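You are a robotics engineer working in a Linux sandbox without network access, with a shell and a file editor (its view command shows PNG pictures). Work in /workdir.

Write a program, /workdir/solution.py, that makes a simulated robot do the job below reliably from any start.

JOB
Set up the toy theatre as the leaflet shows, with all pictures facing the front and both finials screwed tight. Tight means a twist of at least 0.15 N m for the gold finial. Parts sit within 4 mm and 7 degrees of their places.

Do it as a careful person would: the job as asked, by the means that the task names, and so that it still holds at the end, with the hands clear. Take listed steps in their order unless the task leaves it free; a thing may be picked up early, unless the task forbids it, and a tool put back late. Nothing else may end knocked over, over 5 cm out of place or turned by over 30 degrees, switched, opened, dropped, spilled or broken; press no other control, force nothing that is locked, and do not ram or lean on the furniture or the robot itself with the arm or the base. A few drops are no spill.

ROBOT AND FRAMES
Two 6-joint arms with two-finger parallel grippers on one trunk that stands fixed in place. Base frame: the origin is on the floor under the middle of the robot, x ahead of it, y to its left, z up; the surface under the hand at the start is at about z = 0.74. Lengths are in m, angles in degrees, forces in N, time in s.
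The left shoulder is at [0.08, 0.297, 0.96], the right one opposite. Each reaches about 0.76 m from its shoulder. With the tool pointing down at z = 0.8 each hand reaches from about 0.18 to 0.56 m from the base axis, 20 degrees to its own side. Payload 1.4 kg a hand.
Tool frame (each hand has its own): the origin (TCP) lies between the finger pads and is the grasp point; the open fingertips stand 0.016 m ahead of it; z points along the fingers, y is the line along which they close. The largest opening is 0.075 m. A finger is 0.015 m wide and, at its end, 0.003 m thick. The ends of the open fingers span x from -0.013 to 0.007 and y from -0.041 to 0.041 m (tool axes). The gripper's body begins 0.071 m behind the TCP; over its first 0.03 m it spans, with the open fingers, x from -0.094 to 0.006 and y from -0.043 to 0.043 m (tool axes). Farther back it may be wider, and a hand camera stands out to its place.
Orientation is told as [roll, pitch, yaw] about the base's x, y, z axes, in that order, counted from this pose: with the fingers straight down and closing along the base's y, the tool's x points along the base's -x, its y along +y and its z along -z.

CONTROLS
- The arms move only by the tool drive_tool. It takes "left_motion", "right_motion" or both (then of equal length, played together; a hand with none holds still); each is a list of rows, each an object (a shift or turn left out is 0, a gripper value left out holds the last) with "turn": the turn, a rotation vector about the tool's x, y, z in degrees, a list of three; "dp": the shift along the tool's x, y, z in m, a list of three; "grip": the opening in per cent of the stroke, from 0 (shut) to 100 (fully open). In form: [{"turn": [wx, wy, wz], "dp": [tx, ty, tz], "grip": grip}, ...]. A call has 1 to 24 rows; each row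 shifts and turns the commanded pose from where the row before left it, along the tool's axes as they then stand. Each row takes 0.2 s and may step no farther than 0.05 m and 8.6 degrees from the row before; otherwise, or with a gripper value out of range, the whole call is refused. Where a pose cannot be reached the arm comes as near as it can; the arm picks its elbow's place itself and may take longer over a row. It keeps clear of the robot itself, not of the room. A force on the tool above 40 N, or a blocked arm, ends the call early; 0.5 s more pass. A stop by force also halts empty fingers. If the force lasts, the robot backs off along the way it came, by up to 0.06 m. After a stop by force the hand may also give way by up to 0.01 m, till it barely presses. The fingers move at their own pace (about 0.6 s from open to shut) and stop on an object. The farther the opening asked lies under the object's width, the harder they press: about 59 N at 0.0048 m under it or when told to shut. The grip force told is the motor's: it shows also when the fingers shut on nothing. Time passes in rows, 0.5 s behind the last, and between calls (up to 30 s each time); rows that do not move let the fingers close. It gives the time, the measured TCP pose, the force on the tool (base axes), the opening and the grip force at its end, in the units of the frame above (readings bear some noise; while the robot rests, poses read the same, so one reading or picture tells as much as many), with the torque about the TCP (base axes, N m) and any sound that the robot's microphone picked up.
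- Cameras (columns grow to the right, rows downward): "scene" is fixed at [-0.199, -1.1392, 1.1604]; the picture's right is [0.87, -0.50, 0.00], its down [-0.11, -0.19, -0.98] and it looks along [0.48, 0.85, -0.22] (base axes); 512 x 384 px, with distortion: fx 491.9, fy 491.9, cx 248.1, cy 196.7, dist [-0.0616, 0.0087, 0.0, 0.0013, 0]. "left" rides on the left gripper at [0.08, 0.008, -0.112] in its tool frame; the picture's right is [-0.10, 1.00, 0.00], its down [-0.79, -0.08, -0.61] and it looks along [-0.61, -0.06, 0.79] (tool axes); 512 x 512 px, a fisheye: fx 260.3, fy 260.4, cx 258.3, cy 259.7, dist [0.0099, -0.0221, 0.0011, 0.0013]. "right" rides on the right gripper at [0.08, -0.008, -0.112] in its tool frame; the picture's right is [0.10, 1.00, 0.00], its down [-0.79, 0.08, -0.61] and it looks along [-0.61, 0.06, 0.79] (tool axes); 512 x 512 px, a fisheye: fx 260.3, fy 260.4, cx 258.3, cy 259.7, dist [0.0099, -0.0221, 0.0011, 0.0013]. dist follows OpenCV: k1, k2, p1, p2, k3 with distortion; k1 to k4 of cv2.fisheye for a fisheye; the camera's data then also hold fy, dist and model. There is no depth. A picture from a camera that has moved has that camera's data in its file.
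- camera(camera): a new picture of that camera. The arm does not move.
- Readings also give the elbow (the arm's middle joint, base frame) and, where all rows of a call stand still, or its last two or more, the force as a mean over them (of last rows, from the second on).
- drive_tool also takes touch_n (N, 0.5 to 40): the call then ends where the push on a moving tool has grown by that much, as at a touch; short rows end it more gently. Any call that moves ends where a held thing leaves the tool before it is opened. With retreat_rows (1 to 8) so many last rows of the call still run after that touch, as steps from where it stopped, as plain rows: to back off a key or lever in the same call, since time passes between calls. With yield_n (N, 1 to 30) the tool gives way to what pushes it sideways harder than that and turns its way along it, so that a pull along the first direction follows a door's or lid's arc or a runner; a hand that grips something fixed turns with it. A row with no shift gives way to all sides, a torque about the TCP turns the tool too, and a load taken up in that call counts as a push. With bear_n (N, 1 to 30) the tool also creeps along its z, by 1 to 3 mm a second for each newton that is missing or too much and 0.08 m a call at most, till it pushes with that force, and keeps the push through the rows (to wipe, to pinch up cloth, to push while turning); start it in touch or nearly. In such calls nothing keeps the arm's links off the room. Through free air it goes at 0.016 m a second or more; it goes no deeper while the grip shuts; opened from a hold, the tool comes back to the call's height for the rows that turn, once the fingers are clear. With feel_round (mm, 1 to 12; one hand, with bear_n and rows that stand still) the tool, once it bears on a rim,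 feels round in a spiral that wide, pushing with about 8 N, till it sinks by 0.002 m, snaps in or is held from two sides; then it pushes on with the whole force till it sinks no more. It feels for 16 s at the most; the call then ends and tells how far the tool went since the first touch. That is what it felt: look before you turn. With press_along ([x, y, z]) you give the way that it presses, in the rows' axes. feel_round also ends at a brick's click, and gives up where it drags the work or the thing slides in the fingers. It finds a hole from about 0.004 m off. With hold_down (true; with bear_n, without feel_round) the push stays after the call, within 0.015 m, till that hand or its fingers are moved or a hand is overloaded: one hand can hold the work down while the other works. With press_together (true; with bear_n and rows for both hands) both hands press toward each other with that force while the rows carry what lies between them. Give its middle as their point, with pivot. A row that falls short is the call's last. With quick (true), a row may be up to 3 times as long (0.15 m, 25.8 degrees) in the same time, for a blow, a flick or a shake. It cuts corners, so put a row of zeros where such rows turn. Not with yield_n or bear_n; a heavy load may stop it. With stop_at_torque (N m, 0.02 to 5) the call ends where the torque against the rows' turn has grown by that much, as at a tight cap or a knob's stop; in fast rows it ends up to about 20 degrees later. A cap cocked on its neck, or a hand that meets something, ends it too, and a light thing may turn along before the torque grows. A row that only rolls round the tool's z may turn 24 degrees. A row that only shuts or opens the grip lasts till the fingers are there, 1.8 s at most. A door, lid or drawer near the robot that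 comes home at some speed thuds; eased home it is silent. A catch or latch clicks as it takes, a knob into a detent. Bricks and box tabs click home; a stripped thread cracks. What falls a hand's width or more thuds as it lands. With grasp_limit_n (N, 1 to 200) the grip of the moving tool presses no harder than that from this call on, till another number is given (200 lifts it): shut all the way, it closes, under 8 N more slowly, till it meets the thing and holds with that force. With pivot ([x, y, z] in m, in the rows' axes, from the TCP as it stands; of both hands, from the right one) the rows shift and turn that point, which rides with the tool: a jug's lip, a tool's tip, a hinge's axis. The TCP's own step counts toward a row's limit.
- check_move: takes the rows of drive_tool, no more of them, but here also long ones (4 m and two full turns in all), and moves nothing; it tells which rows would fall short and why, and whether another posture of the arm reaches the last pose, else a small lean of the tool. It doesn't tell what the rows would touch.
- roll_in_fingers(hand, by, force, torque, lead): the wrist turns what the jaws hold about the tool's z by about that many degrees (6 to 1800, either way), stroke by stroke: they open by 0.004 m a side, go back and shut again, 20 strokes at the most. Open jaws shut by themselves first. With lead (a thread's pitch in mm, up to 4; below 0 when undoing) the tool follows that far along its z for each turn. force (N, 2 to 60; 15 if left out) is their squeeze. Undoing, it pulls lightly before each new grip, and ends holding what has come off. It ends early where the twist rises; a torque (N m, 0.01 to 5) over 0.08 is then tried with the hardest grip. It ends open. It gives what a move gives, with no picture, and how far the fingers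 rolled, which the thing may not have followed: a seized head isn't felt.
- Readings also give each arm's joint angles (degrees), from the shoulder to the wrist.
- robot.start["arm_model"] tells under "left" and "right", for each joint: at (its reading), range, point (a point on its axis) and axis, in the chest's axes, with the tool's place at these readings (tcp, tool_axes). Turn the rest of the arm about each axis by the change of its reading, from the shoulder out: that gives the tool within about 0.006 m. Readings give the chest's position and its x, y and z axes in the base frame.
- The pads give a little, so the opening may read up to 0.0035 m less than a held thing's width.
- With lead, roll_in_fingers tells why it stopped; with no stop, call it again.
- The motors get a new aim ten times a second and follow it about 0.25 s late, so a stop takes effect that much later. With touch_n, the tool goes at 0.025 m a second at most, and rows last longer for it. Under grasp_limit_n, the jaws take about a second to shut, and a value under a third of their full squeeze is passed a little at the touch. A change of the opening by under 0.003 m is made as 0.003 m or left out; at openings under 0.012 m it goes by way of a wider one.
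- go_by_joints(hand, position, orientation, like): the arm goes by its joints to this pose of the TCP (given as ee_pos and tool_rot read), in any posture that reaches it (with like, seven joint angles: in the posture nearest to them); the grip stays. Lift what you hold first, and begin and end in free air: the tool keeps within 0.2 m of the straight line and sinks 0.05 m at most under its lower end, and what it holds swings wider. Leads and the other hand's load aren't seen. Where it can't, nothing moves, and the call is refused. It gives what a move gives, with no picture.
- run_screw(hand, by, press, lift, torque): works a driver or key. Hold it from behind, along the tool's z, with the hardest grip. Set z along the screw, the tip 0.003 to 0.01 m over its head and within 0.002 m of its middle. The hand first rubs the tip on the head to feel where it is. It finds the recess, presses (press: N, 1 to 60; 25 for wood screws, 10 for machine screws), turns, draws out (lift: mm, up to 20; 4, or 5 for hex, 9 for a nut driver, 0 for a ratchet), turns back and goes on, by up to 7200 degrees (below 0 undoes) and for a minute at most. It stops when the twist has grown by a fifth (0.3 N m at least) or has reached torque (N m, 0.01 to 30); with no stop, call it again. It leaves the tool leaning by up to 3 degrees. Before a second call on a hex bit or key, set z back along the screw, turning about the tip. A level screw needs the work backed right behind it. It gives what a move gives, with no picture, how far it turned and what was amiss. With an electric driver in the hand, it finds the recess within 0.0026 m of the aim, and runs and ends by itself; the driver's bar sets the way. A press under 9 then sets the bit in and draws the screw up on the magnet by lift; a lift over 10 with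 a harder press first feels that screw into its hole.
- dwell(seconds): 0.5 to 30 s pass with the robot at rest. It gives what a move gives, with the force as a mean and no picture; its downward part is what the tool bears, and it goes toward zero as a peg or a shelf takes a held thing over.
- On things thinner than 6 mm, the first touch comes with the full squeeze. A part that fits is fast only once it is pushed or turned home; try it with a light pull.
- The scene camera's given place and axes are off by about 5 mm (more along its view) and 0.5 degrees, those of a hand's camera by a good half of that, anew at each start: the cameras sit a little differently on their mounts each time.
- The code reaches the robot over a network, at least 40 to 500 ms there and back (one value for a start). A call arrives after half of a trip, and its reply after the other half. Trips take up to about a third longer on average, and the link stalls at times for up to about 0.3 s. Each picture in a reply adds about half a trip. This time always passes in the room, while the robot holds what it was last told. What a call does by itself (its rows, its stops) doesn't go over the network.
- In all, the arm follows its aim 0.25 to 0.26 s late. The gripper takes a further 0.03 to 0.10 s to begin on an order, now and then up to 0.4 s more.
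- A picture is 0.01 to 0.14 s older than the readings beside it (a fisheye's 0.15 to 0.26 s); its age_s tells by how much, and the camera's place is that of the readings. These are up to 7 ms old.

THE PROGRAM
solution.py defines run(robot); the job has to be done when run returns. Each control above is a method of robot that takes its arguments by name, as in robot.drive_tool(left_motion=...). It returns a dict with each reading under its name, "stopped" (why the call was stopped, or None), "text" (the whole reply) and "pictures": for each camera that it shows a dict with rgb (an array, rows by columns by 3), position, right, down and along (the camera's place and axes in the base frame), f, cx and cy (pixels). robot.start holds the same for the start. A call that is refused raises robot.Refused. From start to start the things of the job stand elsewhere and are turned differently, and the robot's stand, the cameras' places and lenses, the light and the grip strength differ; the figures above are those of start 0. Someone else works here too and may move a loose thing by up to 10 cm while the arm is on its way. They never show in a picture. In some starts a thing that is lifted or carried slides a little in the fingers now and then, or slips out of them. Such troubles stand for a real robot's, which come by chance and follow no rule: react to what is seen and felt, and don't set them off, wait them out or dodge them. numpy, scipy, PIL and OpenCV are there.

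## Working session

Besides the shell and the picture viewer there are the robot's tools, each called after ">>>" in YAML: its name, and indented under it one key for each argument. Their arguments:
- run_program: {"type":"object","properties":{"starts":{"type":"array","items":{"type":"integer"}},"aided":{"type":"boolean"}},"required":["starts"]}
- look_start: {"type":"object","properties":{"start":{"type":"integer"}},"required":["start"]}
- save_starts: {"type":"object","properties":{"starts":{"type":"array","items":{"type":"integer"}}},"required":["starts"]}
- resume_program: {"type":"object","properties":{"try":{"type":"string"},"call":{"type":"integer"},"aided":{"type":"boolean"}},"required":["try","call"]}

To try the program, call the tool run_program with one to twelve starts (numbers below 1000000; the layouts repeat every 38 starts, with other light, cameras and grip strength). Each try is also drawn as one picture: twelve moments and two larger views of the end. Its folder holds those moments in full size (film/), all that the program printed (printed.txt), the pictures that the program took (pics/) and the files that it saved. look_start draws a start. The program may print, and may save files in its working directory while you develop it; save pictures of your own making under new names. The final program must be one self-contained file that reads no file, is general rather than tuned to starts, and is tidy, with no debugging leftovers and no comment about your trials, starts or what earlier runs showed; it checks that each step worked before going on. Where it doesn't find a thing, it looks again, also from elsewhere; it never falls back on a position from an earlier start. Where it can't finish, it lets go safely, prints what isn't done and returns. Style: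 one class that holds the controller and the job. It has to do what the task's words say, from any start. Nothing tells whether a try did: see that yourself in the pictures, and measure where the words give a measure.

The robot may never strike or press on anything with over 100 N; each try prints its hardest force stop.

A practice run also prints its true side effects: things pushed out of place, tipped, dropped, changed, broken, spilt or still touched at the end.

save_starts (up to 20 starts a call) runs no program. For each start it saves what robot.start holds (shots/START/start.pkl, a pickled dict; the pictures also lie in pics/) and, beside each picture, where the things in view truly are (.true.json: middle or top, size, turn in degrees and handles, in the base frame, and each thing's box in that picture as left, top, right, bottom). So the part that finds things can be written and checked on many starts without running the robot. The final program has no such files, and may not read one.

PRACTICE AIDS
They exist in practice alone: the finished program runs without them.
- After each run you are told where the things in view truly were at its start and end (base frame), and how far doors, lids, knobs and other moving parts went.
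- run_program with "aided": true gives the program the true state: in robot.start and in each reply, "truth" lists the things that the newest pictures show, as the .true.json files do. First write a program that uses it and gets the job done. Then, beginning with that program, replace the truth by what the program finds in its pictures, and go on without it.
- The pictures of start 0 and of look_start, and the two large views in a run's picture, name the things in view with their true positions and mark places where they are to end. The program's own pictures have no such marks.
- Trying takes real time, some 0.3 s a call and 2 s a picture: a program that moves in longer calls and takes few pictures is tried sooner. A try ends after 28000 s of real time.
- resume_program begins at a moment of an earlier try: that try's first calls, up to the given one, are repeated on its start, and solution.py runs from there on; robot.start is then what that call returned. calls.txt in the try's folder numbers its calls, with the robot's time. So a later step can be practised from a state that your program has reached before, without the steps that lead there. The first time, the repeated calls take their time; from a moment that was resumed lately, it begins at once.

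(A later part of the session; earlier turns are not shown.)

```bash
cd /workdir && sed -n 535,785p dev/job.py
```

```text
    def reach(self, hand, goal):
        """Takes the tool to a true pose; the other hand makes way if it has to."""
        other = self.other(hand)
        there = arm_balls(hand, joints_for(hand, goal[None])[0], goal[None], self.balls(hand))
        if other.held is None and (self.crossing(hand, goal) > 0 or gaps_between(*there, self.body(other))[0] < 0.04):
            self.park(other)
        if self.travel(hand, goal):
            return
        if other.held is None:
            self.park(other)
        if not any(self.travel(hand, goal) for _ in range(2)):
            raise RuntimeError(f'the {hand.name} hand finds no free way')

    def standoff(self, hand, goal, way):
        """How far the tool has to go from this pose in this direction to be clear of everything."""
        distances = np.arange(0.03, 0.125, 0.01)
        tools = shifted(goal, distances[:, None] * way)
        joints, spare = joints_for(hand, tools)
        gaps = gaps_in(self.room(), *arm_balls(hand, joints, tools, self.balls(hand)))
        return distances[np.argmax(np.cumprod((spare > 2 * DEG) & (gaps > 0)) * np.minimum(gaps, 0.018) - 0.02 * distances)]

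    def withdraw(self, hand):
        """Takes the hand straight out from between things: upward with its load, else backward."""
        way = Z if hand.held else way_out(hand.tool.pose)
        self.move(hand, shifted(hand.tool.pose, self.standoff(hand, hand.tool.pose, way) * way))

    def doubt(self, part, hands, scale):
        """How far the part may be from where it was last seen."""
        upright = world(part)[2, 2] > 0.98
        if self.holder(part):
            slip = scale * (1 if any(part is not hand.held for hand in hands) else 0.15)
            tips = 0.2 * scale if part.kind == 'finial' else (0.8, 2.5 * slip, 0.8)
            roll = 4 * scale * (part.kind == 'post' and self.holder(part).width < 7 * MM)
            return np.c_[spread_about(part, (1.5 * slip, 0.4, 1.5 * slip), tips, world(part.parent)),
                         spread_about(part, 0, roll, world(part))[:, 5]]
        if part.kind == 'finial' and upright:
            return spread_about(part, 1.5 * scale, 0.2)
        if part.kind in ('cutout', 'post') and upright:
            return spread_about(part, 0.5 * scale, scale * np.array([1.5 if part.kind == 'post' else 0.4, 2, 0.7]), world(part))
        return spread_about(part, 1.5 * scale, 2 * scale)

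    def guesses(self, part, before, share):
        """Other poses that the part may have taken: shifted, turned in the fingers, sunk into its place, leaning in its rack."""
        others = [world(part.parent) @ before] if share < 0.7 else []
        if self.holder(part):
            others += [part.parent.pose @ turned(angle * DEG * Y) @ before for angle in (-50, -25, 25, 50) if share < 0.45]
        elif length(self.misses(part)).max() < 0.02:
            others += [self.target(part)]
        elif part.kind == 'cutout' and world(part)[2, 2] > 0.98:
            others += [self.board.pose @ part.homes[0] @ turned(angle * DEG * Y) for angle in (-4, 4)]
        return others

    def watch(self, part, hands, scale=1):
        """Looks at the part and brings its pose up to date; if it doesn't show there, it looks again round about."""
        before = part.pose
        for doubt in (scale, 6):
            bearers = [(each, self.doubt(each, hands, 0.5)) for each in part.bearers if each.parent is self.stage]
            result = self.look(hands, [(part, self.doubt(part, hands, doubt)), *bearers])
            if result.good:
                for guess in self.guesses(part, before, result.share[part.name]):
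                    self.refit(part, result, guess, self.doubt(part, hands, 3), 0.12 if self.holder(part) else 0.04)
                if shows(result, part):
                    return result
            part.pose = before
        raise RuntimeError(f"the {part.name} isn't seen where it should be")

    def glance(self, hand):
        """Looks with the hand's own camera at its load, which the fingers may hide from it."""
        with suppress(RuntimeError):
            self.watch(hand.held, [hand])

    def squeeze(self, hand, width, name):
        """Shuts the hand on a thing of this width."""
        self.set_opening(hand, 0)
        hand.width = width
        if abs(hand.opening - width + MM) > 2.5 * MM + 0.1 * width:
            raise RuntimeError(f'the fingers missed the {name}')

    def close_in(self, part, hold, grip, way, start, hands):
        """Brings the open hand from this distance to its hold on the part, looking as it goes, and takes the part."""
        def short_of(distance):
            goal = world(part) @ grip
            return shifted(goal, distance * way(goal))

        hand = hold.hand
        self.reach(hand, short_of(start))
        for distance in (*np.arange(start - 0.02, 0.012, -0.025), 0):
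            self.watch(part, hands)
            goal = short_of(0)[None]
            if gaps_in(self.room([part]), *arm_balls(hand, joints_for(hand, goal)[0], goal, self.balls(hand)), 9 * MM)[0] < -0.5 * MM:
                raise RuntimeError(f'the fingers have no room at the {part.name}')
            self.move(hand, short_of(distance))
        self.watch(part, hands)
        if length(hand.tool.pose[:3, 3] - short_of(0)[:3, 3]) > 2 * MM:
            self.move(hand, short_of(0))
        self.squeeze(hand, hold.width, part.name)
        slide = twist_to(hold.pose, inverse(world(part)) @ hand.tool.pose) * (1, 0, 1, 0, 1, 0)
        part.parent, part.pose, hand.held = hand.tool, inverse(nudge(hold.pose, slide)), part

    def take(self, part, hold):
        hand, goal = hold.hand, world(part) @ hold.skew @ hold.pose
        self.set_opening(hand, hold.width + 2 * hold.slack)
        self.close_in(part, hold, hold.skew @ hold.pose, way_out, self.standoff(hand, goal, way_out(goal)), [hand])

    def hand_over(self, part, giver, hold):
        self.reach(giver, hold.meeting @ inverse(part.pose))
        self.set_opening(hold.hand, hold.width + 0.02)
        self.close_in(part, hold, hold.pose, lambda tool: -tool[:3, 2], 0.05, self.hands)
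        giver.held = None
        self.set_opening(giver, giver.width + 0.02)
        self.move(giver, giver.tool.pose @ pose(-0.05 * Z))

    def let_go(self, hand, parent):
        attach(hand.held, parent)
        hand.held = None
        self.set_opening(hand, hand.width + 9 * MM)

    def set_down(self, hand, spot):
        """Puts the hand's load down on the board in this pose."""
        part = hand.held
        goal = spot @ inverse(part.pose)
        self.reach(hand, shifted(goal, self.standoff(hand, goal, Z) * Z))
        for height in (0.015, -1.5 * MM):
            self.glance(hand)
            self.move(hand, shifted(spot, height * Z) @ inverse(part.pose), 0.004)
        self.let_go(hand, self.board)
        part.pose = inverse(self.board.pose) @ spot
        self.withdraw(hand)

    def shelve(self, part, limit=np.inf):
        """Puts the part aside if it costs less than this limit to install it that way; says whether it did."""
        cost, hold, spot = self.shelf(part)
        if cost < limit:
            self.take(part, hold)
            self.withdraw(hold.hand)
            self.set_down(hold.hand, spot)
        return cost < limit

    def handle_hold(self, hand, pull):
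        """The best hold on the board's handle for this pull, and its cost."""
        grips, costs = handle_grips(hand), 0
        for place in (self.board.pose, self.swung(hand, 1.15 * pull)):
            with supposing((self.board, None, place)):
                costs = costs + grip_costs(hand, self.board, grips, place, self.room([self.board]), 0.008)
        return costs.min(), Thing(pose=grips.poses[costs.argmin()], width=grips.widths[0])

    def drag_board(self, hand, pull):
        """Swings one end of the board toward the robot, or back, by its handle."""
        cost, hold = self.handle_hold(hand, pull)
        if cost == np.inf:
            raise RuntimeError(f"the {hand.name} hand can't take the board by its handle")
        goal, sliding = self.pulled(hand) + pull, [(self.board, spread_flat(3, 0.6))]
        self.set_opening(hand, hold.width + 0.016)
        grip = self.board.pose @ hold.pose
        way = way_out(grip)
        self.reach(hand, shifted(grip, self.standoff(hand, grip, way) * way))
        for distance in (0.025, 0):
            self.look([hand])
            self.move(hand, shifted(grip, distance * way))
        self.squeeze(hand, hold.width, "board's handle")
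        for _ in range(24):
            step = np.clip(goal - self.pulled(hand), -0.02, 0.02)
            if abs(step) < 6 * MM or length(hand.aim[:3, 3] - hand.read[:3, 3]) > 0.07:
                break
            self.glide(hand, self.swung(hand, step) @ inverse(self.board.pose) @ hand.aim, 0.003)
            self.board.pose = self.swung(hand, (hold.pose - inverse(self.board.pose) @ hand.tool.pose)[0, 3])
            self.look([hand], sliding)
        self.move(hand, self.board.pose @ hold.pose, 0.003)
        self.set_opening(hand, hold.width + 0.016)
        self.withdraw(hand)
        self.look(self.face_stage(60 * DEG), sliding)
        if abs(goal - self.pulled(hand)) > 0.025:
            raise RuntimeError("the board doesn't follow the hand")

    def face_stage(self, elevation):
        """Points the hands' cameras at the stage and what stands on it; returns the hands that see it."""
        points = np.concatenate([apply(world(node), node.model.skin[::150]) for node in self.nodes()
                                 if self.stage in (node, node.parent)])
        hands = []
        for hand in self.hands:
            self.shut_idle(hand)
            if self.aim(hand, points, 0.32, elevation, [world(each.eye)[:3, 3] for each in hands]):
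                hands.append(hand)
        return hands or self.hands

    def pull_board(self, hand, pull):
        """Brings the board nearer, or takes it back; what its front edge would push off the table is put aside first."""
        for part in self.scattered():
            if part.parent is not None:
                skin = apply(inverse(self.board.pose) @ world(part), part.model.skin)
                low = skin[(skin[:, 2] < -0.021) & (skin[:, 0] < -0.17)]
                if (pull * (hand.side * low[:, 1] + HANDLE_Y) / (2 * HANDLE_Y) > 0.012).any():
                    self.shelve(part)
        self.drag_board(hand, pull)
        self.search(self.scattered())

    def return_board(self):
        for hand in self.hands:
            if self.pulled(hand) > 0.025 and not hand.held:
                self.drag_board(hand, -self.pulled(hand))

    def make_way(self, part, cost):
        """Rearranges things if the part then costs clearly less to install; says whether it did."""
        if part.kind != 'cutout' and self.shelve(part, cost - DETOUR_COST):
            return True
        for other in self.scattered():
            if other is not part and other.parent in (self.board, self.table):
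                with supposing((other, None, other.pose)):
                    easier = self.plan(part)[0] < cost - 2 * DETOUR_COST
                if easier and self.shelve(other):
                    return True
        return self.swing_board(cost, lambda: self.plan(part)[0])

    def swing_board(self, cost, reckon):
        """Swings the board if a cost, reckoned anew for that, then comes clearly down; says whether it did."""
        offers = [(cost, None, 0)]
        for hand in self.hands:
            for pull in (0.06, 0.11, 0.16, -self.pulled(hand)):
                if abs(pull) > 0.04 and sum(map(self.pulled, self.hands)) + pull < 0.24:
                    with supposing((self.board, None, self.swung(hand, pull))):
                        then = reckon()
                    offers.append((then + DETOUR_COST + 15 * max(pull, 0) + 0.3 * self.handle_hold(hand, pull)[0], hand, pull))
        _, hand, pull = min(offers, key=lambda offer: offer[0])
        if hand:
            self.pull_board(hand, pull)
        return hand is not None

    # ------------------------------------------------------------ fitting parts

    def misses(self, part):
        """How far the part's feet are from their places, in the stage's axes."""
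        return (apply(world(part), part.feet) - apply(self.target(part), part.feet)) @ world(self.stage)[:3, :3]

    def threaded(self, part):
        """Whether the part is a finial that stands free on its stud."""
        return part.kind == 'finial' and not self.holder(part) and (np.abs(self.misses(part)) < (0.006, 0.006, 0.01)).all()

    def seated(self, part):
        misses = self.misses(part)
        turn = spin_of((inverse(self.target(part)) @ world(part))[:3, :3]) * (1, 1, part.kind != 'finial')
        return np.abs(misses[:, 2]).max() < 3.5 * MM and length(misses[:, :2]).max() < 4 * MM and length(turn) < 6 * DEG

    def above(self, part, height):
        """The pose of the tool that holds the part at this height over its place."""
        return shifted(self.target(part), height * Z) @ inverse(part.pose)

    def stand_by(self, part, hand, tools):
        """Sends the other hand to watch the part's place, clear of these poses of the tool; returns the hands that see it."""
        watcher = self.other(hand)
        middles, radii = arm_balls(hand, joints_for(hand, tools)[0], tools, self.balls(hand))
        points = np.r_[apply(self.target(part), part.feet) + part.depth * Z, apply(world(part), part.model.skin[::200])]
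```

```bash
cd /workdir && cat dev/kit.py dev/find.py
```

```text
from see import *


# ---------------------------------------------------------------- the kit (mm)
# Stage axes: origin in the middle of its top, x away from the audience, y to the audience's left, z up.
# The board's axes are those that the stage has where it is delivered.

SLOTS = {  # the slot in the stage (x, y, length) and the rack on the board (x, y)
    'flower bank': ((-50, 0, 84), (-137, 250)),
    'creature': ((-26, -2, 52), (-83, 250)),
    'pine tree': ((-2, -72, 20), (-27, 200)),
    'oak tree': ((-2, 58, 28), (-27, 300)),
    'tower': ((22, -42, 38), (-30, -285)),
    'mountain': ((46, 0, 110), (31, 250)),
    'night sky': ((70, 0, 140), (89, 250)),
}
POST_HOLES = {'left post': (-70, 100), 'right post': (-70, -100)}
HANDLE_Y = 374 * MM


def around(middle, half):
    return middle - half, middle + half


def stage_model():
    openings = [(x, y, 2.2, length / 2) for (x, y, length), _ in SLOTS.values()]
    openings += [(x, y, 5.1, 5.1) for x, y in POST_HOLES.values()]
    return shape(box((-84, 84), (-114, 114), (-18, 0), 'red', 'wood'),
                 *[box(around(x, a), around(y, b), (0, 0.02), 'hole') for x, y, a, b in openings])


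def board_model():
    solids = [box((-175, 125), (-380, 380), (-24, -18), 'board')]
    solids += [box((-85, 35), around(y, 4), (-18, 0), 'rack', 'wood') for y in (-374, 374)]
    for (_, _, length), (x, y) in SLOTS.values():
        solids += [box(around(x, 8), around(y, length / 2 + 8), (-18, -8), 'rack', 'wood'),
                   box(around(x, 2.4), around(y, length / 2), (-8, -7.98), 'rock')]
    for y in (-230, -320):
        solids += [box(around(75, 11), around(y, 11), (-18, -6), 'rack', 'wood'),
                   box(around(75, 5.1), around(y, 5.1), (-6, -5.98), 'rock')]
    solids += [box(around(x, 6), (-181, -162), (-18, 2), 'rack', 'wood') for x in (-95, 45)]
    return shape(*solids, pitch=4 * MM)


def over_board(points, margin):
    """Which points, given in the board's axes, lie this far within its outline."""
    return (np.abs(points[..., :2] - (-0.025, 0)) < np.array([0.15, 0.38]) - margin).all(-1)


def table_model():
    return shape(box((-230, 600), (-800, 800), (-50, -24), 'table', exact=False))


def mirrored(*half):
    """A whole outline from the y, z pairs of its left half."""
    half = np.reshape(half, (-1, 2))
    return np.r_[half, (half[::-1] * (-1, 1))[half[::-1, 0] != 0]]


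CUTOUTS = {  # painted patches as y, z pairs from the middle of the tab's lower edge
    'flower bank': [('green', (70, 10, 69, 22, 65, 30, 56, 35, 47, 33, 40.5, 26, 35, 29.5, 26, 31, 18, 29, 13, 24.5,
                               7, 28, 0, 29, -8, 28, -14, 24.5, -19, 30, -28, 32, -36, 30, -41, 27, -46, 34, -55, 37,
                               -64, 33, -69, 23, -70, 10))],
    'creature': [('ply', (21, 17, 21.5, 34.5, 27, 37, 30, 44, 29.5, 52, 24, 57, 28, 63, 34, 64, 34, 72, 44, 73, 45.5, 79,
                          30, 87.5, 26.5, 88, 22, 99, 18.5, 88, 15, 85, 12, 77, 6, 85, -4, 88.5, -18, 89, -14.5, 75, -9, 73.5,
                          -9, 66, -14.5, 66, -17, 62, -30.5, 66, -26.5, 77, -28.5, 86, -37.5, 90, -45, 86, -47.5, 78, -37, 60,
                          -30, 55, -29.5, 44, -24, 35, -21, 17)),
                 ('bark', mirrored(37, 10, 32, 17)),
                 ('teal', (19, 17, 21, 34.5, 10.5, 34.5, 12, 17)),
                 ('teal', (25, 41, 25, 55, -17, 56, -18, 60.5, -29, 62, -33, 68, -38.5, 68, -34, 59, -25, 55, -29, 48, -28, 41,
                           -23, 35.5, -23.5, 29, -19.5, 17, -12, 17, -12, 23, -6.5, 31, -7, 34.5, -16, 35.5, -5, 40, 12, 42)),
                 ('purple', (11.5, 56, 10.5, 71, 5, 83, -5, 87, -17, 88, -13, 76, -8, 74, -7.5, 56))],
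    'pine tree': [('pine', mirrored(22.5, 28, 13, 48.3, 19.5, 48.3, 10.5, 68, 15.5, 68, 0, 107)),
                  ('bark', mirrored(15, 10, 6, 16, 6, 28))],
    'oak tree': [('orange', mirrored(0, 60, 9, 62.5, 21, 61, 30, 65.5, 34.5, 76, 33, 84, 29.5, 89, 29, 97, 24, 103.5,
                                     15, 106.5, 9, 112.5, 0, 115)),
                 ('bark', mirrored(20, 10, 9.5, 17, 7, 40, 9, 62))],
    'tower': [('rock', mirrored(27, 10, 23, 23, 14, 33)), ('wall', mirrored(14, 33, 14, 92)),
              ('red', mirrored(19, 92, 0, 127))],
    'mountain': [('purple', (90, 10, 90, 45, 72, 62, 56, 50, 30, 78, 8, 60, -18, 90, -50, 54, -69, 72, -90, 50, -90, 10))],
    'night sky': [('dusk', mirrored(92, 10, 92, 138)), ('night', mirrored(92, 75, 92, 138))],
}


def cutout_model(name):
    """Origin in the middle of the tab's lower edge; the picture faces -x."""
    half = SLOTS[name][0][2] / 2 - 0.3
    patches = [('ply', mirrored(half - 1.5, 0, half, 1.5, half, 10))] + CUTOUTS[name]
    return shape(*[prism(outline, 0, -2 - 0.01 * layer, 2 - 0.01 * layer, 'ply', (paint, 'ply'), paint != 'night')
                   for layer, (paint, outline) in enumerate(patches)])


def post_model(side):
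    """Origin under the peg; the curtain is flush with the front and points to the middle of the stage."""
    curtain = np.array([(8, 13), (20.5, 13), (18.3, 40), (12.7, 61), (31.7, 121), (33.6, 146.5), (8, 146.5)])
    return shape(box((-8, 8), (-8, 8), (12, 146.5), 'gold'), box((-4.8, 4.8), (-4.8, 4.8), (0, 12), 'ply'),
                 loft(ring(3, 146.5, sides=8), ring(3, 165, sides=8), 'steel'),
                 prism(curtain * (-side, 1), 0, -8, -4, 'red'))


def arch_model():
    """Origin under the bar, midway between its holes; the fascia faces -x."""
    ys = np.linspace(0, 114, 13)
    hem = np.c_[ys, -11 - 5 * np.abs(np.sin(ys * np.pi / 38))]
    return shape(box((-10, 10), (-114, 114), (0, 8), 'red'),
                 prism(mirrored(*hem.ravel(), 114, 8, 62, 8, 40, 15, 20, 28, 0, 33), 0, -14, -10, 'red'),
                 prism(ring(12.5, 0, (0, 13))[:, :2], 0, -14.02, -9.98, 'unknown', exact=False),
                 *[loft(ring(3.3, -0.02, (0, y), 8), ring(3.3, 8.02, (0, y), 8), 'hole') for y in (-100, 100)])


def finial_model():
    """Origin in the middle of its foot."""
    profile = [(12.2, 0), (12.2, 11.5), (5.5, 15.5), (8.1, 20.5), (4.4, 26)]
    return shape(*[loft(ring(*low), ring(*high), 'gold') for low, high in zip(profile, profile[1:])], pitch=2 * MM)


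def make_parts():
    """The parts in the order of the leaflet.

    Each has its usual places on the board (homes), its place on the stage, how deep it goes in there, the parts
    that are under its feet there (bearers), and the sides that can be up when it is put aside (rests).
    To be searched for, it has a shape (guide), the sides of that which can be up, and the turns that it is
    easily mistaken by (mixups)."""
    def part(name, kind, model, homes, place, foot, depth, rests, ups, guide=None, mixups=(), bearers=()):
        return Thing(name=name, kind=kind, model=model, homes=homes, place=place, depth=depth * MM, bearers=bearers,
                     feet=np.outer((1, -1), foot * MM * Y), rests=rests, ups=ups, guide=guide or model,
                     mixups=[np.eye(4), *mixups], parent=None, pose=None, grips=None, done=False)

    def at(*place, turn=0):
        return pose(np.array(place) * MM, spin(turn * DEG * Z))

    column = shape(box((-8, 8), (-8, 8), (12, 146.5), 'gold'))
    turns = [end @ at(0, 0, 0, turn=turn) for end in (np.eye(4), pose(158.5 * MM * Z, TOOL_DOWN)) for turn in range(0, 360, 45)]
    cutouts = [part(name, 'cutout', cutout_model(name), [at(*rack, -18)], at(x, y, -10), width / 2, 10, [-X, X], [-X, X])
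               for name, ((x, y, width), rack) in SLOTS.items()]
    posts = [part(name, 'post', post_model(np.sign(y)), [at(75, -275 + 45 * np.sign(y), -18)], at(x, y, -12), 5, 12,
                  [X, -X, -np.sign(y) * Y], [X], column, turns[1:]) for name, (x, y) in POST_HOLES.items()]
    leanings = [spin(tilt * DEG * Y) @ Z for tilt in (-35, -90, 90, 150)]
    arch = part('arch', 'arch', arch_model(), [at(-25, -172, 2, turn=-90)], at(-70, 0, 136), 100, 17, leanings[:1], leanings,
                bearers=posts)
    finial = finial_model()
    finials = [part(post.name.replace('post', 'finial'), 'finial', finial, [], post.place @ at(0, 0, 156), 0, 9, [Z], [Z, X],
                    bearers=[post, arch]) for post in posts[::-1]]
    return cutouts + posts + [arch] + finials
from arm import *


# ---------------------------------------------------------------- searching pictures

def likeness(colours, paints):
    """How much the colours look like these paints, from 0 to 1; shade and sheen count less than hue."""
    miss, tones = tone(colours) - TONES[paints], TONES[paints]
    vivid, ray = length(tones[..., :2]), unit(tones[..., :2] + 1e-6)
    paler = np.sum(miss[..., :2] * ray, -1) / (0.05 + 0.22 * vivid)
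    other = (miss[..., 0] * ray[..., 1] - miss[..., 1] * ray[..., 0]) / (0.05 + 0.07 * vivid)
    return (1 + (paler ** 2 + other ** 2 + (miss[..., 2] / 0.35) ** 2) / 6) ** -3 * (paints != PAINT['unknown'])


def resting(model, up):
    """The model's pose with this side up, its middle over the origin and its lowest point at height 0."""
    axes = Rotation.align_vectors([Z], [up])[0].as_matrix()
    skin = model.skin @ axes.T
    return pose(-np.r_[(axes @ model.middle)[:2], skin[:, 2].min()], axes)


def stencil(model, rest):
    """Points that are seen from above on the resting model, their paints, and points on the floor around it."""
    skin = apply(rest, model.skin)
    pitch = max(2 * MM, np.sqrt(np.prod(np.ptp(skin, axis=0)[:2]) / 160))
    low, high = skin.min(0) - 3 * pitch, skin.max(0) + 3 * pitch
    grid = np.mgrid[low[0]:high[0]:pitch, low[1]:high[1]:pitch, 0:1].reshape(3, -1).T
    rays = unit(grid - 2 * Z)
    face, depth = cast(2 * Z, rays, apply(rest, model.faces))
    apart = cKDTree(skin[:, :2]).query(grid[:, :2])[0]
    rim = grid[(face < 0) & (apart > 5 * MM) & (apart < 5 * MM + 1.2 * pitch)]
    return (2 * Z + rays * depth[:, None])[face >= 0], model.paints[face[face >= 0]], rim[::len(rim) // 40 + 1]


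def backdrop(view, nodes):
    """The view at half size: its colours, how well the known things explain them, and the points of these that it shows."""
    grid = np.mgrid[0:view.rgb.shape[0]:2, 0:view.rgb.shape[1]:2].transpose(1, 2, 0)[..., ::-1] + 0.0
    colours = view.rgb[::2, ::2]
    _, behind, depths = (each.reshape(grid.shape[:2]) for each in look_along(view, grid.reshape(-1, 2), nodes))
    explained = np.max([likeness(colours, np.roll(behind, step, axis)) for step in (-1, 1) for axis in (0, 1)], 0)
    return Thing(view=view, colours=colours, explained=explained,
                 floors=world(view.eye)[:3, 3] + to_rays(view, grid) * depths[..., None],
                 clear=in_picture(view, grid) & (behind != PAINT['hand']) & (depths < 0.55))


def suggest(back, model, ups, turns, most):
    """Poses at which the model, lying on the known things, would explain colours that these don't explain."""
    view, floors, origin = back.view, back.floors, world(back.view.eye)[:3, 3]
    own = np.unique(model.paints)
    evidence = np.stack([(likeness(back.colours, paint) - back.explained) * back.clear for paint in own] + [0.0 * back.clear])
    evidence[own.size] = -np.maximum(evidence[np.flatnonzero(own != PAINT['board'])].max(0), 0)
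    evidence = ndimage.gaussian_filter(evidence, (0, 0.8, 0.8))
    evidence[:, [0, -1]] = evidence[:, :, [0, -1]] = 0
    scored = []
    for up in ups:
        rest = resting(model, up)
        points, paints, rim = stencil(model, rest)
        layers = np.r_[np.searchsorted(own, paints), np.full(len(rim), own.size)]
        weights = np.r_[np.full(len(points), 1 / len(points)), np.full(len(rim), 0.8 / len(rim))]
        main = np.bincount(layers[:len(points)], paints != PAINT['board']).argmax()
        anchors = points[layers[:len(points)] == main]
        anchors = anchors[len(anchors) // 8::len(anchors) // 4 + 1]
        pitch = max(3 * MM, model.radius / 16)
        seeds = floors[(evidence[main] > 0.25) & (floors[..., 2] < TABLE_HEIGHT + 0.035)]
        seeds = seeds[thin_out(seeds[:, :2], pitch)][:, None]
        seeds = seeds + (origin - seeds) * anchors[:, 2:] / (origin[2] - seeds[..., 2:])
        for turn in turns if len(seeds) else ():
            middles = (seeds - anchors @ spin(turn * Z).T).reshape(-1, 3)
            poses = pose(middles[thin_out(middles, pitch)], spin(turn * Z))
            cells = to_pixels(view, apply(inverse(world(view.eye)) @ poses, np.r_[points, rim])) / 2
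            cells = np.clip(np.round(cells).astype(int), 0, np.array(floors.shape[1::-1]) - 1)
            scores = evidence[layers, cells[..., 1], cells[..., 0]] @ weights
            scored += [(scores[k], id(up), poses[k] @ rest) for k in np.argsort(-scores)[:4] if scores[k] > 0.1]
    chosen = []
    for score, kind, place in sorted(scored, key=lambda each: -each[0]):
        if len(chosen) < most and not any(kind == other and alike(model, place, taken, 0.5) for _, other, taken in chosen):
            chosen.append((score, kind, place))
    return [(score, place) for score, _, place in chosen]


def alike(model, first, second, within):
    """Whether the model fills the same space at two poses, within this share of its size."""
    apart = cKDTree(apply(first, model.skin)).query(apply(second, model.skin[::8]))[0]
    return np.percentile(apart, 95) < within * (0.3 * model.radius + 0.015)


def shows(result, node):
    """Whether a fit found the node's outline, as far as the pictures should show it."""
    return result.count[node.name] < 25 or result.share[node.name] > 0.4


def agreement(views, nodes, node):
    """How much of the node the pictures should show, and how well the colours match its paints at each spot."""
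    seen, matches = [], [np.zeros(1)]
    for view in views:
        pixels = project(view, apply(world(node), node.model.skin[::3]))
        pixels = pixels[thin_out(pixels, 3)]
        inside = pixels[in_picture(view, pixels)]
        owners, paints, _ = look_along(view, inside, nodes)
        own = (owners == [each is node for each in nodes].index(True)) & (paints != PAINT['unknown'])
        seen.append(own.sum() / len(pixels))
        if own.any():
            matches.append(likeness(sample(view.rgb, inside[None, own])[0], paints[own]))
    return max(seen), np.concatenate(matches)


def hover(nodes, points):
    """How far the points would have to sink to meet any of the nodes."""
    origin = points.mean(0) + 2 * Z
    depths = cast(origin, unit(points - origin), np.concatenate([apply(world(node), node.model.faces) for node in nodes]))[1]
    return (depths - length(points - origin)).min()


def weigh(views, nodes, model, place):
    """Fits the model to the views from this place on: how well it shows there (about 1 at best), and its pose then."""
    trial = frame('trial', None, place, model)
    for shift, turn, rounds in ((6, 8, 3), (2, 4, 2)):
        result = fit(views, nodes + [trial], [trial], [(trial, spread_about(trial, shift, turn))], rounds)
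        count, share = result.count['trial'], result.share['trial']
        if share < 0.2:
            return 0.0, trial.pose
    seen, colours = agreement(views, nodes + [trial], trial)
    skin = apply(trial.pose, model.skin)
    unlikely = 25 * max(0, TABLE_HEIGHT - skin[:, 2].min()) + 20 * np.clip(hover(nodes, skin[::5]) - 3 * MM, 0, 0.01)
    return share * count / (count + 8) + 0.6 * colours.mean() - 0.5 * max(0, 0.5 - seen) - unlikely, trial.pose


def sightings(backs, nodes, guide, ups):
    """The different poses at which the views seem to show the guide, with their scores."""
    views, turns = [back.view for back in backs], np.arange(0, 360, 10) * DEG
    guesses = [(*guess, back.view) for back in backs for guess in suggest(back, guide, ups, turns, 6)]
    found = []
    for worth, place, view in sorted(guesses, key=lambda each: -each[0])[:24]:
        sight = world(view.eye)[:3, 3] - apply(place, guide.middle)
        for raised in (place, shifted(place, 0.016 * sight / sight[2]))[:2 if worth > 0.3 else 1]:
            if not any(score > 1 and alike(guide, raised, taken, 0.15) for score, taken in found):
                found.append(weigh(views, nodes, guide, raised))
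    found.sort(key=lambda each: -each[0])
    return [(score, place) for k, (score, place) in enumerate(found)
            if score > 0.4 and not any(alike(guide, place, taken, 0.1) for _, taken in found[:k])]


def readings_of(views, nodes, part, place):
    """The scores and the poses of the likeliest ways in which the part can be turned at this place."""
    def colours(trial):
        return np.sum(np.minimum(agreement(views, nodes + [trial], trial)[1], 0.45) - 0.15)

    trials = [frame('trial', None, place @ mixup, part.model) for mixup in part.mixups]
    return [weigh(views, nodes, part.model, trial.pose) for trial in sorted(trials, key=colours)[-3:]]


def clash(first, first_place, second, second_place):
    """Whether two parts would fill the same space."""
    apart = cKDTree(apply(first_place, first.model.skin)).query(apply(second_place, second.model.skin))[0]
    return (apart < 4 * MM).sum() > 0.3 * min(len(first.model.skin), len(second.model.skin))
```

```bash
cd /workdir && cat dev/see.py
```

```text
from contextlib import contextmanager, suppress
from types import SimpleNamespace as Thing

import cv2
import numpy as np
from scipy import ndimage
from scipy.optimize import least_squares
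from scipy.spatial import cKDTree
from scipy.spatial.distance import cdist
from scipy.spatial.transform import Rotation

MM, DEG = 1e-3, np.pi / 180
X, Y, Z = np.eye(3)
TOOL_DOWN = np.diag([-1.0, 1, -1])
TABLE_HEIGHT = 0.74


# ---------------------------------------------------------------- poses

def spin(vectors):
    """The rotation matrices of rotation vectors."""
    vectors = np.asarray(vectors, float)
    if vectors.ndim == 1:
        return cv2.Rodrigues(vectors)[0]
    return Rotation.from_rotvec(vectors.reshape(-1, 3)).as_matrix().reshape(*vectors.shape, 3)


def spin_of(matrices):
    return Rotation.from_matrix(matrices.reshape(-1, 3, 3)).as_rotvec().reshape(matrices.shape[:-1])


def pose(place=(0, 0, 0), axes=np.eye(3)):
    result = np.zeros((*np.broadcast_shapes(np.shape(place)[:-1], axes.shape[:-2]), 4, 4))
    result[..., :3, :3], result[..., :3, 3], result[..., 3, 3] = axes, place, 1
    return result


def inverse(poses):
    axes = np.swapaxes(poses[..., :3, :3], -1, -2)
    return pose(-(axes @ poses[..., :3, 3:])[..., 0], axes)


def apply(poses, points):
    shift = poses[..., :3, 3] if poses.ndim == 2 else poses[..., None, :3, 3]
    return np.asarray(points, float) @ np.swapaxes(poses[..., :3, :3], -1, -2) + shift


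def nudge(poses, twists):
    """The poses shifted and turned in their own axes."""
    return poses @ pose(twists[..., :3], spin(twists[..., 3:]))


def twist_to(poses, goals):
    steps = inverse(poses) @ goals
    return np.concatenate([steps[..., :3, 3], spin_of(steps[..., :3, :3])], -1)


def turned(vectors):
    return pose(axes=spin(vectors))


def shifted(poses, shifts):
    return pose(poses[..., :3, 3] + shifts, poses[..., :3, :3])


def length(vectors):
    return np.linalg.norm(vectors, axis=-1)


def unit(vectors):
    return vectors / (length(vectors)[..., None] + 1e-12)


def spread(shift, turn):
    """A pose's uncertainty from standard deviations in mm and degrees."""
    return np.diag(np.r_[np.ones(3) * shift * MM, np.ones(3) * turn * DEG])


def spread_flat(shift, turn):
    """The same for a thing that can only slide on a level top."""
    return spread(shift, turn)[:, [0, 1, 5]]


# ---------------------------------------------------------------- solids

PAINTS = {  # as they look where the board is an even grey of 135
    'unknown': (128, 128, 128), 'table': (185, 160, 126), 'board': (135, 135, 135), 'wood': (197, 147, 103),
    'rack': (91, 64, 38), 'hole': (19, 10, 5), 'ply': (165, 138, 100), 'hand': (36, 33, 31), 'red': (140, 38, 39),
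    'gold': (153, 120, 48), 'steel': (120, 118, 115), 'green': (56, 72, 25), 'purple': (43, 27, 59),
    'orange': (120, 61, 9), 'pine': (18, 47, 22), 'teal': (19, 67, 61), 'bark': (39, 18, 7), 'rock': (61, 56, 50),
    'wall': (107, 101, 92), 'dusk': (87, 64, 63), 'night': (35, 36, 72),
}
PAINT = {name: index for index, name in enumerate(PAINTS)}


def triangulate(outline):
    """Index triples that cover a simple polygon."""
    def turn(a, b, c):
        return (b[0] - a[0]) * (c[..., 1] - a[1]) - (b[1] - a[1]) * (c[..., 0] - a[0])
    left = list(range(len(outline)))
    if cv2.contourArea(outline.astype(np.float32), True) < 0:
        left.reverse()
    triples = []
    while len(left) > 2:
        for k in range(len(left)):
            ear = [left[k - 2], left[k - 1], left[k]]
            a, b, c = outline[ear]
            rest = outline[[i for i in left if i not in ear]].reshape(-1, 2)
            if turn(a, b, c) > 0 and not ((turn(a, b, rest) >= 0) & (turn(b, c, rest) >= 0)
                                          & (turn(c, a, rest) >= 0)).any():
                break
        triples.append(ear)
        left.remove(ear[1])
    return triples


def loft(first, second, paint, caps=None, outline=None, exact=True):
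    """A solid between two rings of points (mm); its edges are measured in pictures only if exact."""
    first, second = np.array(first, float) * MM, np.array(second, float) * MM
    count = len(first)
    fan = triangulate(outline) if outline is not None else [(0, k, k + 1) for k in range(1, count - 1)]
    after = np.roll(np.arange(count), -1)
    faces = np.concatenate([first[np.array(fan)], second[np.array(fan)],
                            np.stack([first, first[after], second[after]], 1),
                            np.stack([first, second[after], second], 1)])
    caps = caps or (paint, paint)
    paints = np.repeat([PAINT[caps[0]], PAINT[caps[1]], PAINT[paint]], [len(fan), len(fan), 2 * count])
    edges = np.concatenate([np.stack(pair, 1) for pair in
                            ((first, first[after]), (second, second[after]), (first, second))])
    return faces, paints, edges if exact else edges[:0]


def prism(outline, axis, low, high, paint, caps=None, exact=True):
    outline = np.array(outline, float).reshape(-1, 2)
    return loft(np.insert(outline, axis, low, 1), np.insert(outline, axis, high, 1), paint, caps, outline, exact)


def box(xs, ys, zs, paint, top=None, exact=True):
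    return prism([(xs[0], ys[0]), (xs[1], ys[0]), (xs[1], ys[1]), (xs[0], ys[1])], 2, *zs, paint,
                 (paint, top or paint), exact)


def ring(radius, z, middle=(0, 0), sides=16):
    angles = np.arange(sides) * 2 * np.pi / sides
    return np.c_[middle[0] + radius * np.cos(angles), middle[1] + radius * np.sin(angles), np.full(sides, z)]


def thin_out(points, pitch):
    """Indices that keep one point in each cell of a grid."""
    return np.sort(np.unique(np.round(points / pitch) @ np.pi ** np.arange(points.shape[1]), return_index=True)[1])


def shape(*solids, pitch=2.5 * MM):
    """Joins solids into a model: faces, points with directions along the edges, and points all over its skin."""
    faces, paints, edges = (np.concatenate(each) for each in zip(*solids))
    counts = np.maximum(1, np.round(length(edges[:, 1] - edges[:, 0]) / pitch)).astype(int)
    share = np.concatenate([(np.arange(n) + 0.5) / n for n in counts] + [[]])[:, None]
    edges = np.repeat(edges, counts, 0)
    points = edges[:, 0] * (1 - share) + edges[:, 1] * share
    areas = length(np.cross(faces[:, 1] - faces[:, 0], faces[:, 2] - faces[:, 0])) / 2
    corners = np.repeat(faces, np.ceil(areas / (1.5 * MM) ** 2).astype(int) * (areas < 0.02), 0)
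    mixes = np.random.default_rng(0).dirichlet((1, 1, 1), len(corners))
    skin = np.r_[faces.reshape(-1, 3), points, np.einsum('ni,nij->nj', mixes, corners)]
    middle = (skin.min(0) + skin.max(0)) / 2
    return Thing(faces=faces, paints=paints, points=points, runs=unit(edges[:, 1] - edges[:, 0]),
                 skin=skin[thin_out(skin, 2.5 * MM)], middle=middle, radius=length(skin - middle).max())


def cast(origin, rays, faces):
    """The nearest face (-1: none) and its distance along each ray."""
    corners = faces - origin
    walls = np.cross(corners, np.roll(corners, -1, 1))
    volume = np.sum(corners[:, 0] * walls[:, 1], 1)
    walls = (walls * np.sign(volume)[:, None, None]).astype(np.float32)
    nearest, depth = np.full(len(rays), -1), np.full(len(rays), 9.0)
    for start in range(0, len(rays), 2000):
        some = rays[start:start + 2000].astype(np.float32)
        inside = (some @ walls[:, 0].T > 0) & (some @ walls[:, 1].T >= 0) & (some @ walls[:, 2].T >= 0)
        ray, face = np.divmod(np.flatnonzero(inside), len(faces))
        far = np.abs(volume[face]) / np.sum(some[ray] * walls[face].sum(1), 1)
        order = np.argsort(-far)
        nearest[start + ray[order]], depth[start + ray[order]] = face[order], far[order]
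    return nearest, depth


# ---------------------------------------------------------------- frames and pictures

def frame(name, parent, place, model=None):
    """A node of the scene: its pose in its parent's axes, and what it looks like."""
    return Thing(name=name, parent=parent, pose=place, model=model)


def world(node):
    return node.pose if node.parent is None else world(node.parent) @ node.pose


def attach(node, parent):
    node.parent, node.pose = parent, inverse(world(parent)) @ world(node)


@contextmanager
def supposing(*changes):
    """Lets nodes stand elsewhere for a while; each change is a node, its parent and its pose."""
    before = [(node, node.parent, node.pose) for node, _, _ in changes]
    for node, parent, place in changes:
        node.parent, node.pose = parent, place
    yield
    for node, parent, place in before:
        node.parent, node.pose = parent, place


def frozen(node):
    return frame(node.name, None, world(node), node.model)


def spread_about(node, shift, turn, pivot=None):
    """A node's uncertainty along and about the axes of a pose; if none is given, upright ones in its middle."""
    local = inverse(world(node)) @ (pose(apply(world(node), node.model.middle)) if pivot is None else pivot)
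    axes = local[:3, :3]
    return np.block([[axes, np.cross(local[:3, 3], axes.T).T], [0 * axes, axes]]) @ spread(shift, turn)


def tone(rgb):
    """Two hues that shading doesn't change, and the brightness."""
    red, green, blue = np.moveaxis(np.log(np.maximum(rgb, 0) + 12.0), -1, 0)
    return np.stack([red - green, blue - green, 0.2 * (red + green + blue)], -1)


TONES = tone(np.array(list(PAINTS.values()), float))


def make_view(picture, eye, blinds=()):
    """A picture taken from the frame 'eye', with its colours balanced on the grey of the board."""
    view = Thing(eye=eye, blinds=list(blinds), rgb=cv2.GaussianBlur(picture['rgb'].astype(np.float32), (0, 0), 0.6),
                 focal=np.array([picture['f'], picture['fy']]), centre=np.array([picture['cx'], picture['cy']]),
                 lens=np.r_[picture['dist'][3::-1], 1.0])
    spots = np.mgrid[0.2:0.72:0.015, -0.5:0.5:0.015, TABLE_HEIGHT:1].reshape(3, -1).T
    pixels = project(view, spots)
    colours = sample(view.rgb, pixels[None])[0][in_picture(view, pixels, 20)]
    greys = colours[(colours.max(1) < 1.22 * colours.min(1)) & (colours.min(1) > 70)]
    if len(greys) > 40:
        view.rgb *= 135 / np.median(greys, 0)
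    return view


def to_pixels(view, points):
    """Pixels of points given in the camera's axes (fisheye)."""
    radius = np.hypot(points[..., 0], points[..., 1]) + 1e-12
    angle = np.arctan2(radius, points[..., 2])
    return points[..., :2] * (angle * np.polyval(view.lens, angle ** 2) / radius)[..., None] * view.focal + view.centre


def project(view, points):
    return to_pixels(view, apply(inverse(world(view.eye)), points))


def to_rays(view, pixels):
    """World directions of pixels."""
    flat = (pixels - view.centre) / view.focal
    radius = np.linalg.norm(flat, axis=-1, keepdims=True)
    angle = radius
    for _ in range(6):
        angle = radius / np.polyval(view.lens, np.minimum(angle, 1.4) ** 2)
    return np.concatenate([unit(flat) * np.sin(angle), np.cos(angle)], -1) @ world(view.eye)[:3, :3].T


def in_picture(view, pixels, margin=4):
    return ((pixels > margin) & (pixels < np.array(view.rgb.shape[1::-1]) - 1 - margin)).all(-1) & (
        np.linalg.norm(pixels - view.centre, axis=-1) < 1.08 * view.focal[0] - margin)


def sample(image, pixels):
    pixels = pixels.astype(np.float32)
    return cv2.remap(image, pixels[..., 0], pixels[..., 1], cv2.INTER_CUBIC, borderMode=cv2.BORDER_REPLICATE)


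def look_along(view, pixels, nodes):
    """What the model shows at these pixels: the index of the node (-1: none), the paint and the distance."""
    origin, rays = world(view.eye)[:3, 3], to_rays(view, pixels)
    owners, paints, depths = np.full(len(rays), -1), np.full(len(rays), PAINT['unknown']), np.full(len(rays), 9.0)
    for index, node in enumerate(nodes + view.blinds):
        place = world(node)
        middle = apply(place, node.model.middle) - origin
        some = np.flatnonzero(middle @ middle - np.maximum(rays @ middle, 0) ** 2 < node.model.radius ** 2)
        if len(some):
            face, depth = cast(origin, rays[some], apply(place, node.model.faces))
            nearer = depth < depths[some]
            some = some[nearer]
            owners[some], paints[some], depths[some] = index, node.model.paints[face[nearer]], depth[nearer]
    return owners, paints, depths


def outlines(view, nodes, wanted):
    """The visible points of the wanted nodes' edges at which two different paints meet."""
    found = []
    for node in wanted:
        points = apply(inverse(world(view.eye)) @ world(node), node.model.points)
        runs = node.model.runs @ (inverse(world(view.eye)) @ world(node))[:3, :3].T
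        pixels = to_pixels(view, points)
        along = to_pixels(view, points + MM * runs) - pixels
        keep = np.flatnonzero(in_picture(view, pixels) & (np.linalg.norm(along, axis=1) > 0.12))
        found.append((np.full(len(keep), [n is node for n in nodes].index(True)), node.model.points[keep],
                      pixels[keep], unit(along[keep, ::-1] * (1, -1)), np.linalg.norm(points[keep], axis=1)))
    owner, points, pixels, normals, depth = (np.concatenate(each) for each in zip(*found))
    owners, paints, depths = (each.reshape(2, -1) for each in
                              look_along(view, np.r_[pixels - 0.6 * normals, pixels + 0.6 * normals], nodes))
    own = (owners == owner) & (np.abs(depths - depth) < 0.006 + 0.03 * depth)
    hidden = (depths < depth - 0.003) & ~own
    keep = np.flatnonzero(own.any(0) & ~hidden.any(0) & (paints[0] != paints[1]))
    keep = keep[thin_out(np.c_[pixels[keep] / 2.5, paints[:, keep].T], 1)]
    return Thing(view=view, owner=owner[keep], points=points[keep], pixels=pixels[keep], normals=normals[keep],
                 paints=paints[:, keep], nodes=nodes)


def find_steps(marks, reach, most=5):
    """Searches the picture across each outline point for steps in colour like the expected one."""
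    offsets = np.arange(-reach - 2, reach + 2.1, 0.5)
    lines = marks.pixels[:, None] + offsets[:, None] * marks.normals[:, None]
    along = marks.normals[:, None, ::-1] * (1, -1)
    colours = sum(sample(marks.view.rgb, lines + side * along) for side in (-1, 0, 1)) / 3
    light = np.maximum(colours, 0) ** 1.5
    slope = light[:, 4:-2] - light[:, 2:-4]
    slope = np.linalg.norm(slope - 0.6 * slope.mean(-1, keepdims=True), axis=-1)
    before, here, after = slope[:, :-2], slope[:, 1:-1], slope[:, 2:]
    peak = (here > before) & (here >= after)
    places = offsets[4:-4] + 0.25 * peak * (after - before) / (2 * here - before - after + 1e-9)
    tones = tone(colours)
    seen = tones[:, 7:-1] - tones[:, 1:-7]
    expected = (TONES[marks.paints[1]] - TONES[marks.paints[0]])[:, None]
    shaded = expected + np.clip(seen - expected, -0.2, 0.2) * Z
    size = np.linalg.norm(seen, axis=-1)
    alike = np.clip(np.sum(unit(seen) * unit(shaded), -1), 0, 1) ** 2
    alike[(marks.paints == PAINT['unknown']).any(0)] = 0.5
    enough = np.clip(0.3 * np.linalg.norm(expected, axis=-1), 0.08, 0.3)
    merit = peak * alike * size ** 2 / (size ** 2 + enough ** 2) * in_picture(marks.view, lines[:, 4:-4], 1)
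    best = np.argsort(-merit, 1)[:, :most]
    return np.take_along_axis(places, best, 1), np.take_along_axis(merit, best, 1)


def offsets_of(all_marks):
    """How far across its edge each outline point now lies from where it was marked (pixels)."""
    result = []
    for marks in all_marks:
        back = inverse(world(marks.view.eye))
        poses = np.array([back @ world(node) for node in marks.nodes])[marks.owner]
        points = np.einsum('nij,nj->ni', poses[:, :3, :3], marks.points) + poses[:, :3, 3]
        result.append(np.sum((to_pixels(marks.view, points) - marks.pixels) * marks.normals, 1))
    return np.concatenate(result)


def fit(views, nodes, wanted, free, rounds=3):
    """Moves the free frames, given as (node, uncertainty), till the wanted nodes' outlines lie on the pictures' edges.

    Returns for each wanted node the number of its outline points and the share of them that was found."""
    starts = [node.pose for node, _ in free]
    ends = np.cumsum([doubt.shape[1] for _, doubt in free])

    def place(values):
        for (node, doubt), start, some in zip(free, starts, np.split(values, ends[:-1])):
            node.pose = nudge(start, doubt @ some)

    values, unity = np.zeros(ends[-1]), np.eye(ends[-1])
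    chance = np.random.default_rng(0)
    covariance = unity
    for round_ in range(rounds):
        all_marks = [outlines(view, nodes, wanted) for view in views]
        owner = np.concatenate([marks.owner for marks in all_marks])
        found = np.zeros(len(owner), bool)
        if len(owner) == 0:
            break
        slopes = []
        for step in unity:
            place(values + 0.01 * step)
            slopes.append(offsets_of(all_marks) / 0.01)
        slopes = np.array(slopes).T
        doubt = np.linalg.norm(slopes, axis=1) * 0.25 ** round_
        reach = int(np.clip(2.5 * np.percentile(doubt, 85), 3, 45))
        steps, merits = (np.concatenate(each) for each in zip(*(find_steps(marks, reach) for marks in all_marks
                                                                if len(marks.owner))))

        def settle(change, widths):
            for width in widths:
                misses = steps - (slopes @ change)[:, None]
                weights = merits * np.exp(-0.5 * (misses / width) ** 2)
                total = weights.sum(1)
                trust = total / (total + 0.1) * np.minimum(1, total + 0.3) / (2 * width) ** 2
                normal = slopes.T @ (trust[:, None] * slopes) + unity
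                pull = slopes.T @ (trust * np.sum(weights * misses, 1) / (total + 1e-9))
                change = change + np.linalg.solve(normal, pull - values - change)
            return weights.max(1).sum() - np.sum((values + change) ** 2), change, normal, misses

        tries = [(0 * values, reach / 2), (0 * values, 1.5)]
        if round_ == 0 and reach > 4:
            guesses = chance.normal(size=(1500, len(values)))
            some = chance.permutation(len(steps))[:300]
            misses = steps[some] - (guesses @ slopes[some].T)[..., None]
            worth = np.max(merits[some] * np.exp(-0.5 * (misses / (reach / 8 + 1)) ** 2), -1).sum(1)
            tries += [(guess, reach / 8 + 1) for guess in guesses[np.argsort(-worth)[:10]]]
        _, change, normal, misses = max((settle(guess, np.geomspace(width, 0.8, 12)) for guess, width in tries),
                                        key=lambda each: each[0])
        values, covariance = values + change, np.linalg.inv(normal)
        place(values)
        found = ((np.abs(misses) < 1.2) & (merits > 0.15)).any(1)
    by_view = np.split(found, np.cumsum([len(marks.owner) for marks in all_marks])[:-1])
    mine = {node.name: owner == [n is node for n in nodes].index(True) for node in wanted}
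    return Thing(count={name: int(own.sum()) for name, own in mine.items()},
                 share={name: float(found[own].sum() / max(1, own.sum())) for name, own in mine.items()},
                 by_view=[(len(some), some.sum() / max(1, len(some))) for some in by_view],
                 covariance=covariance, values=values)
```

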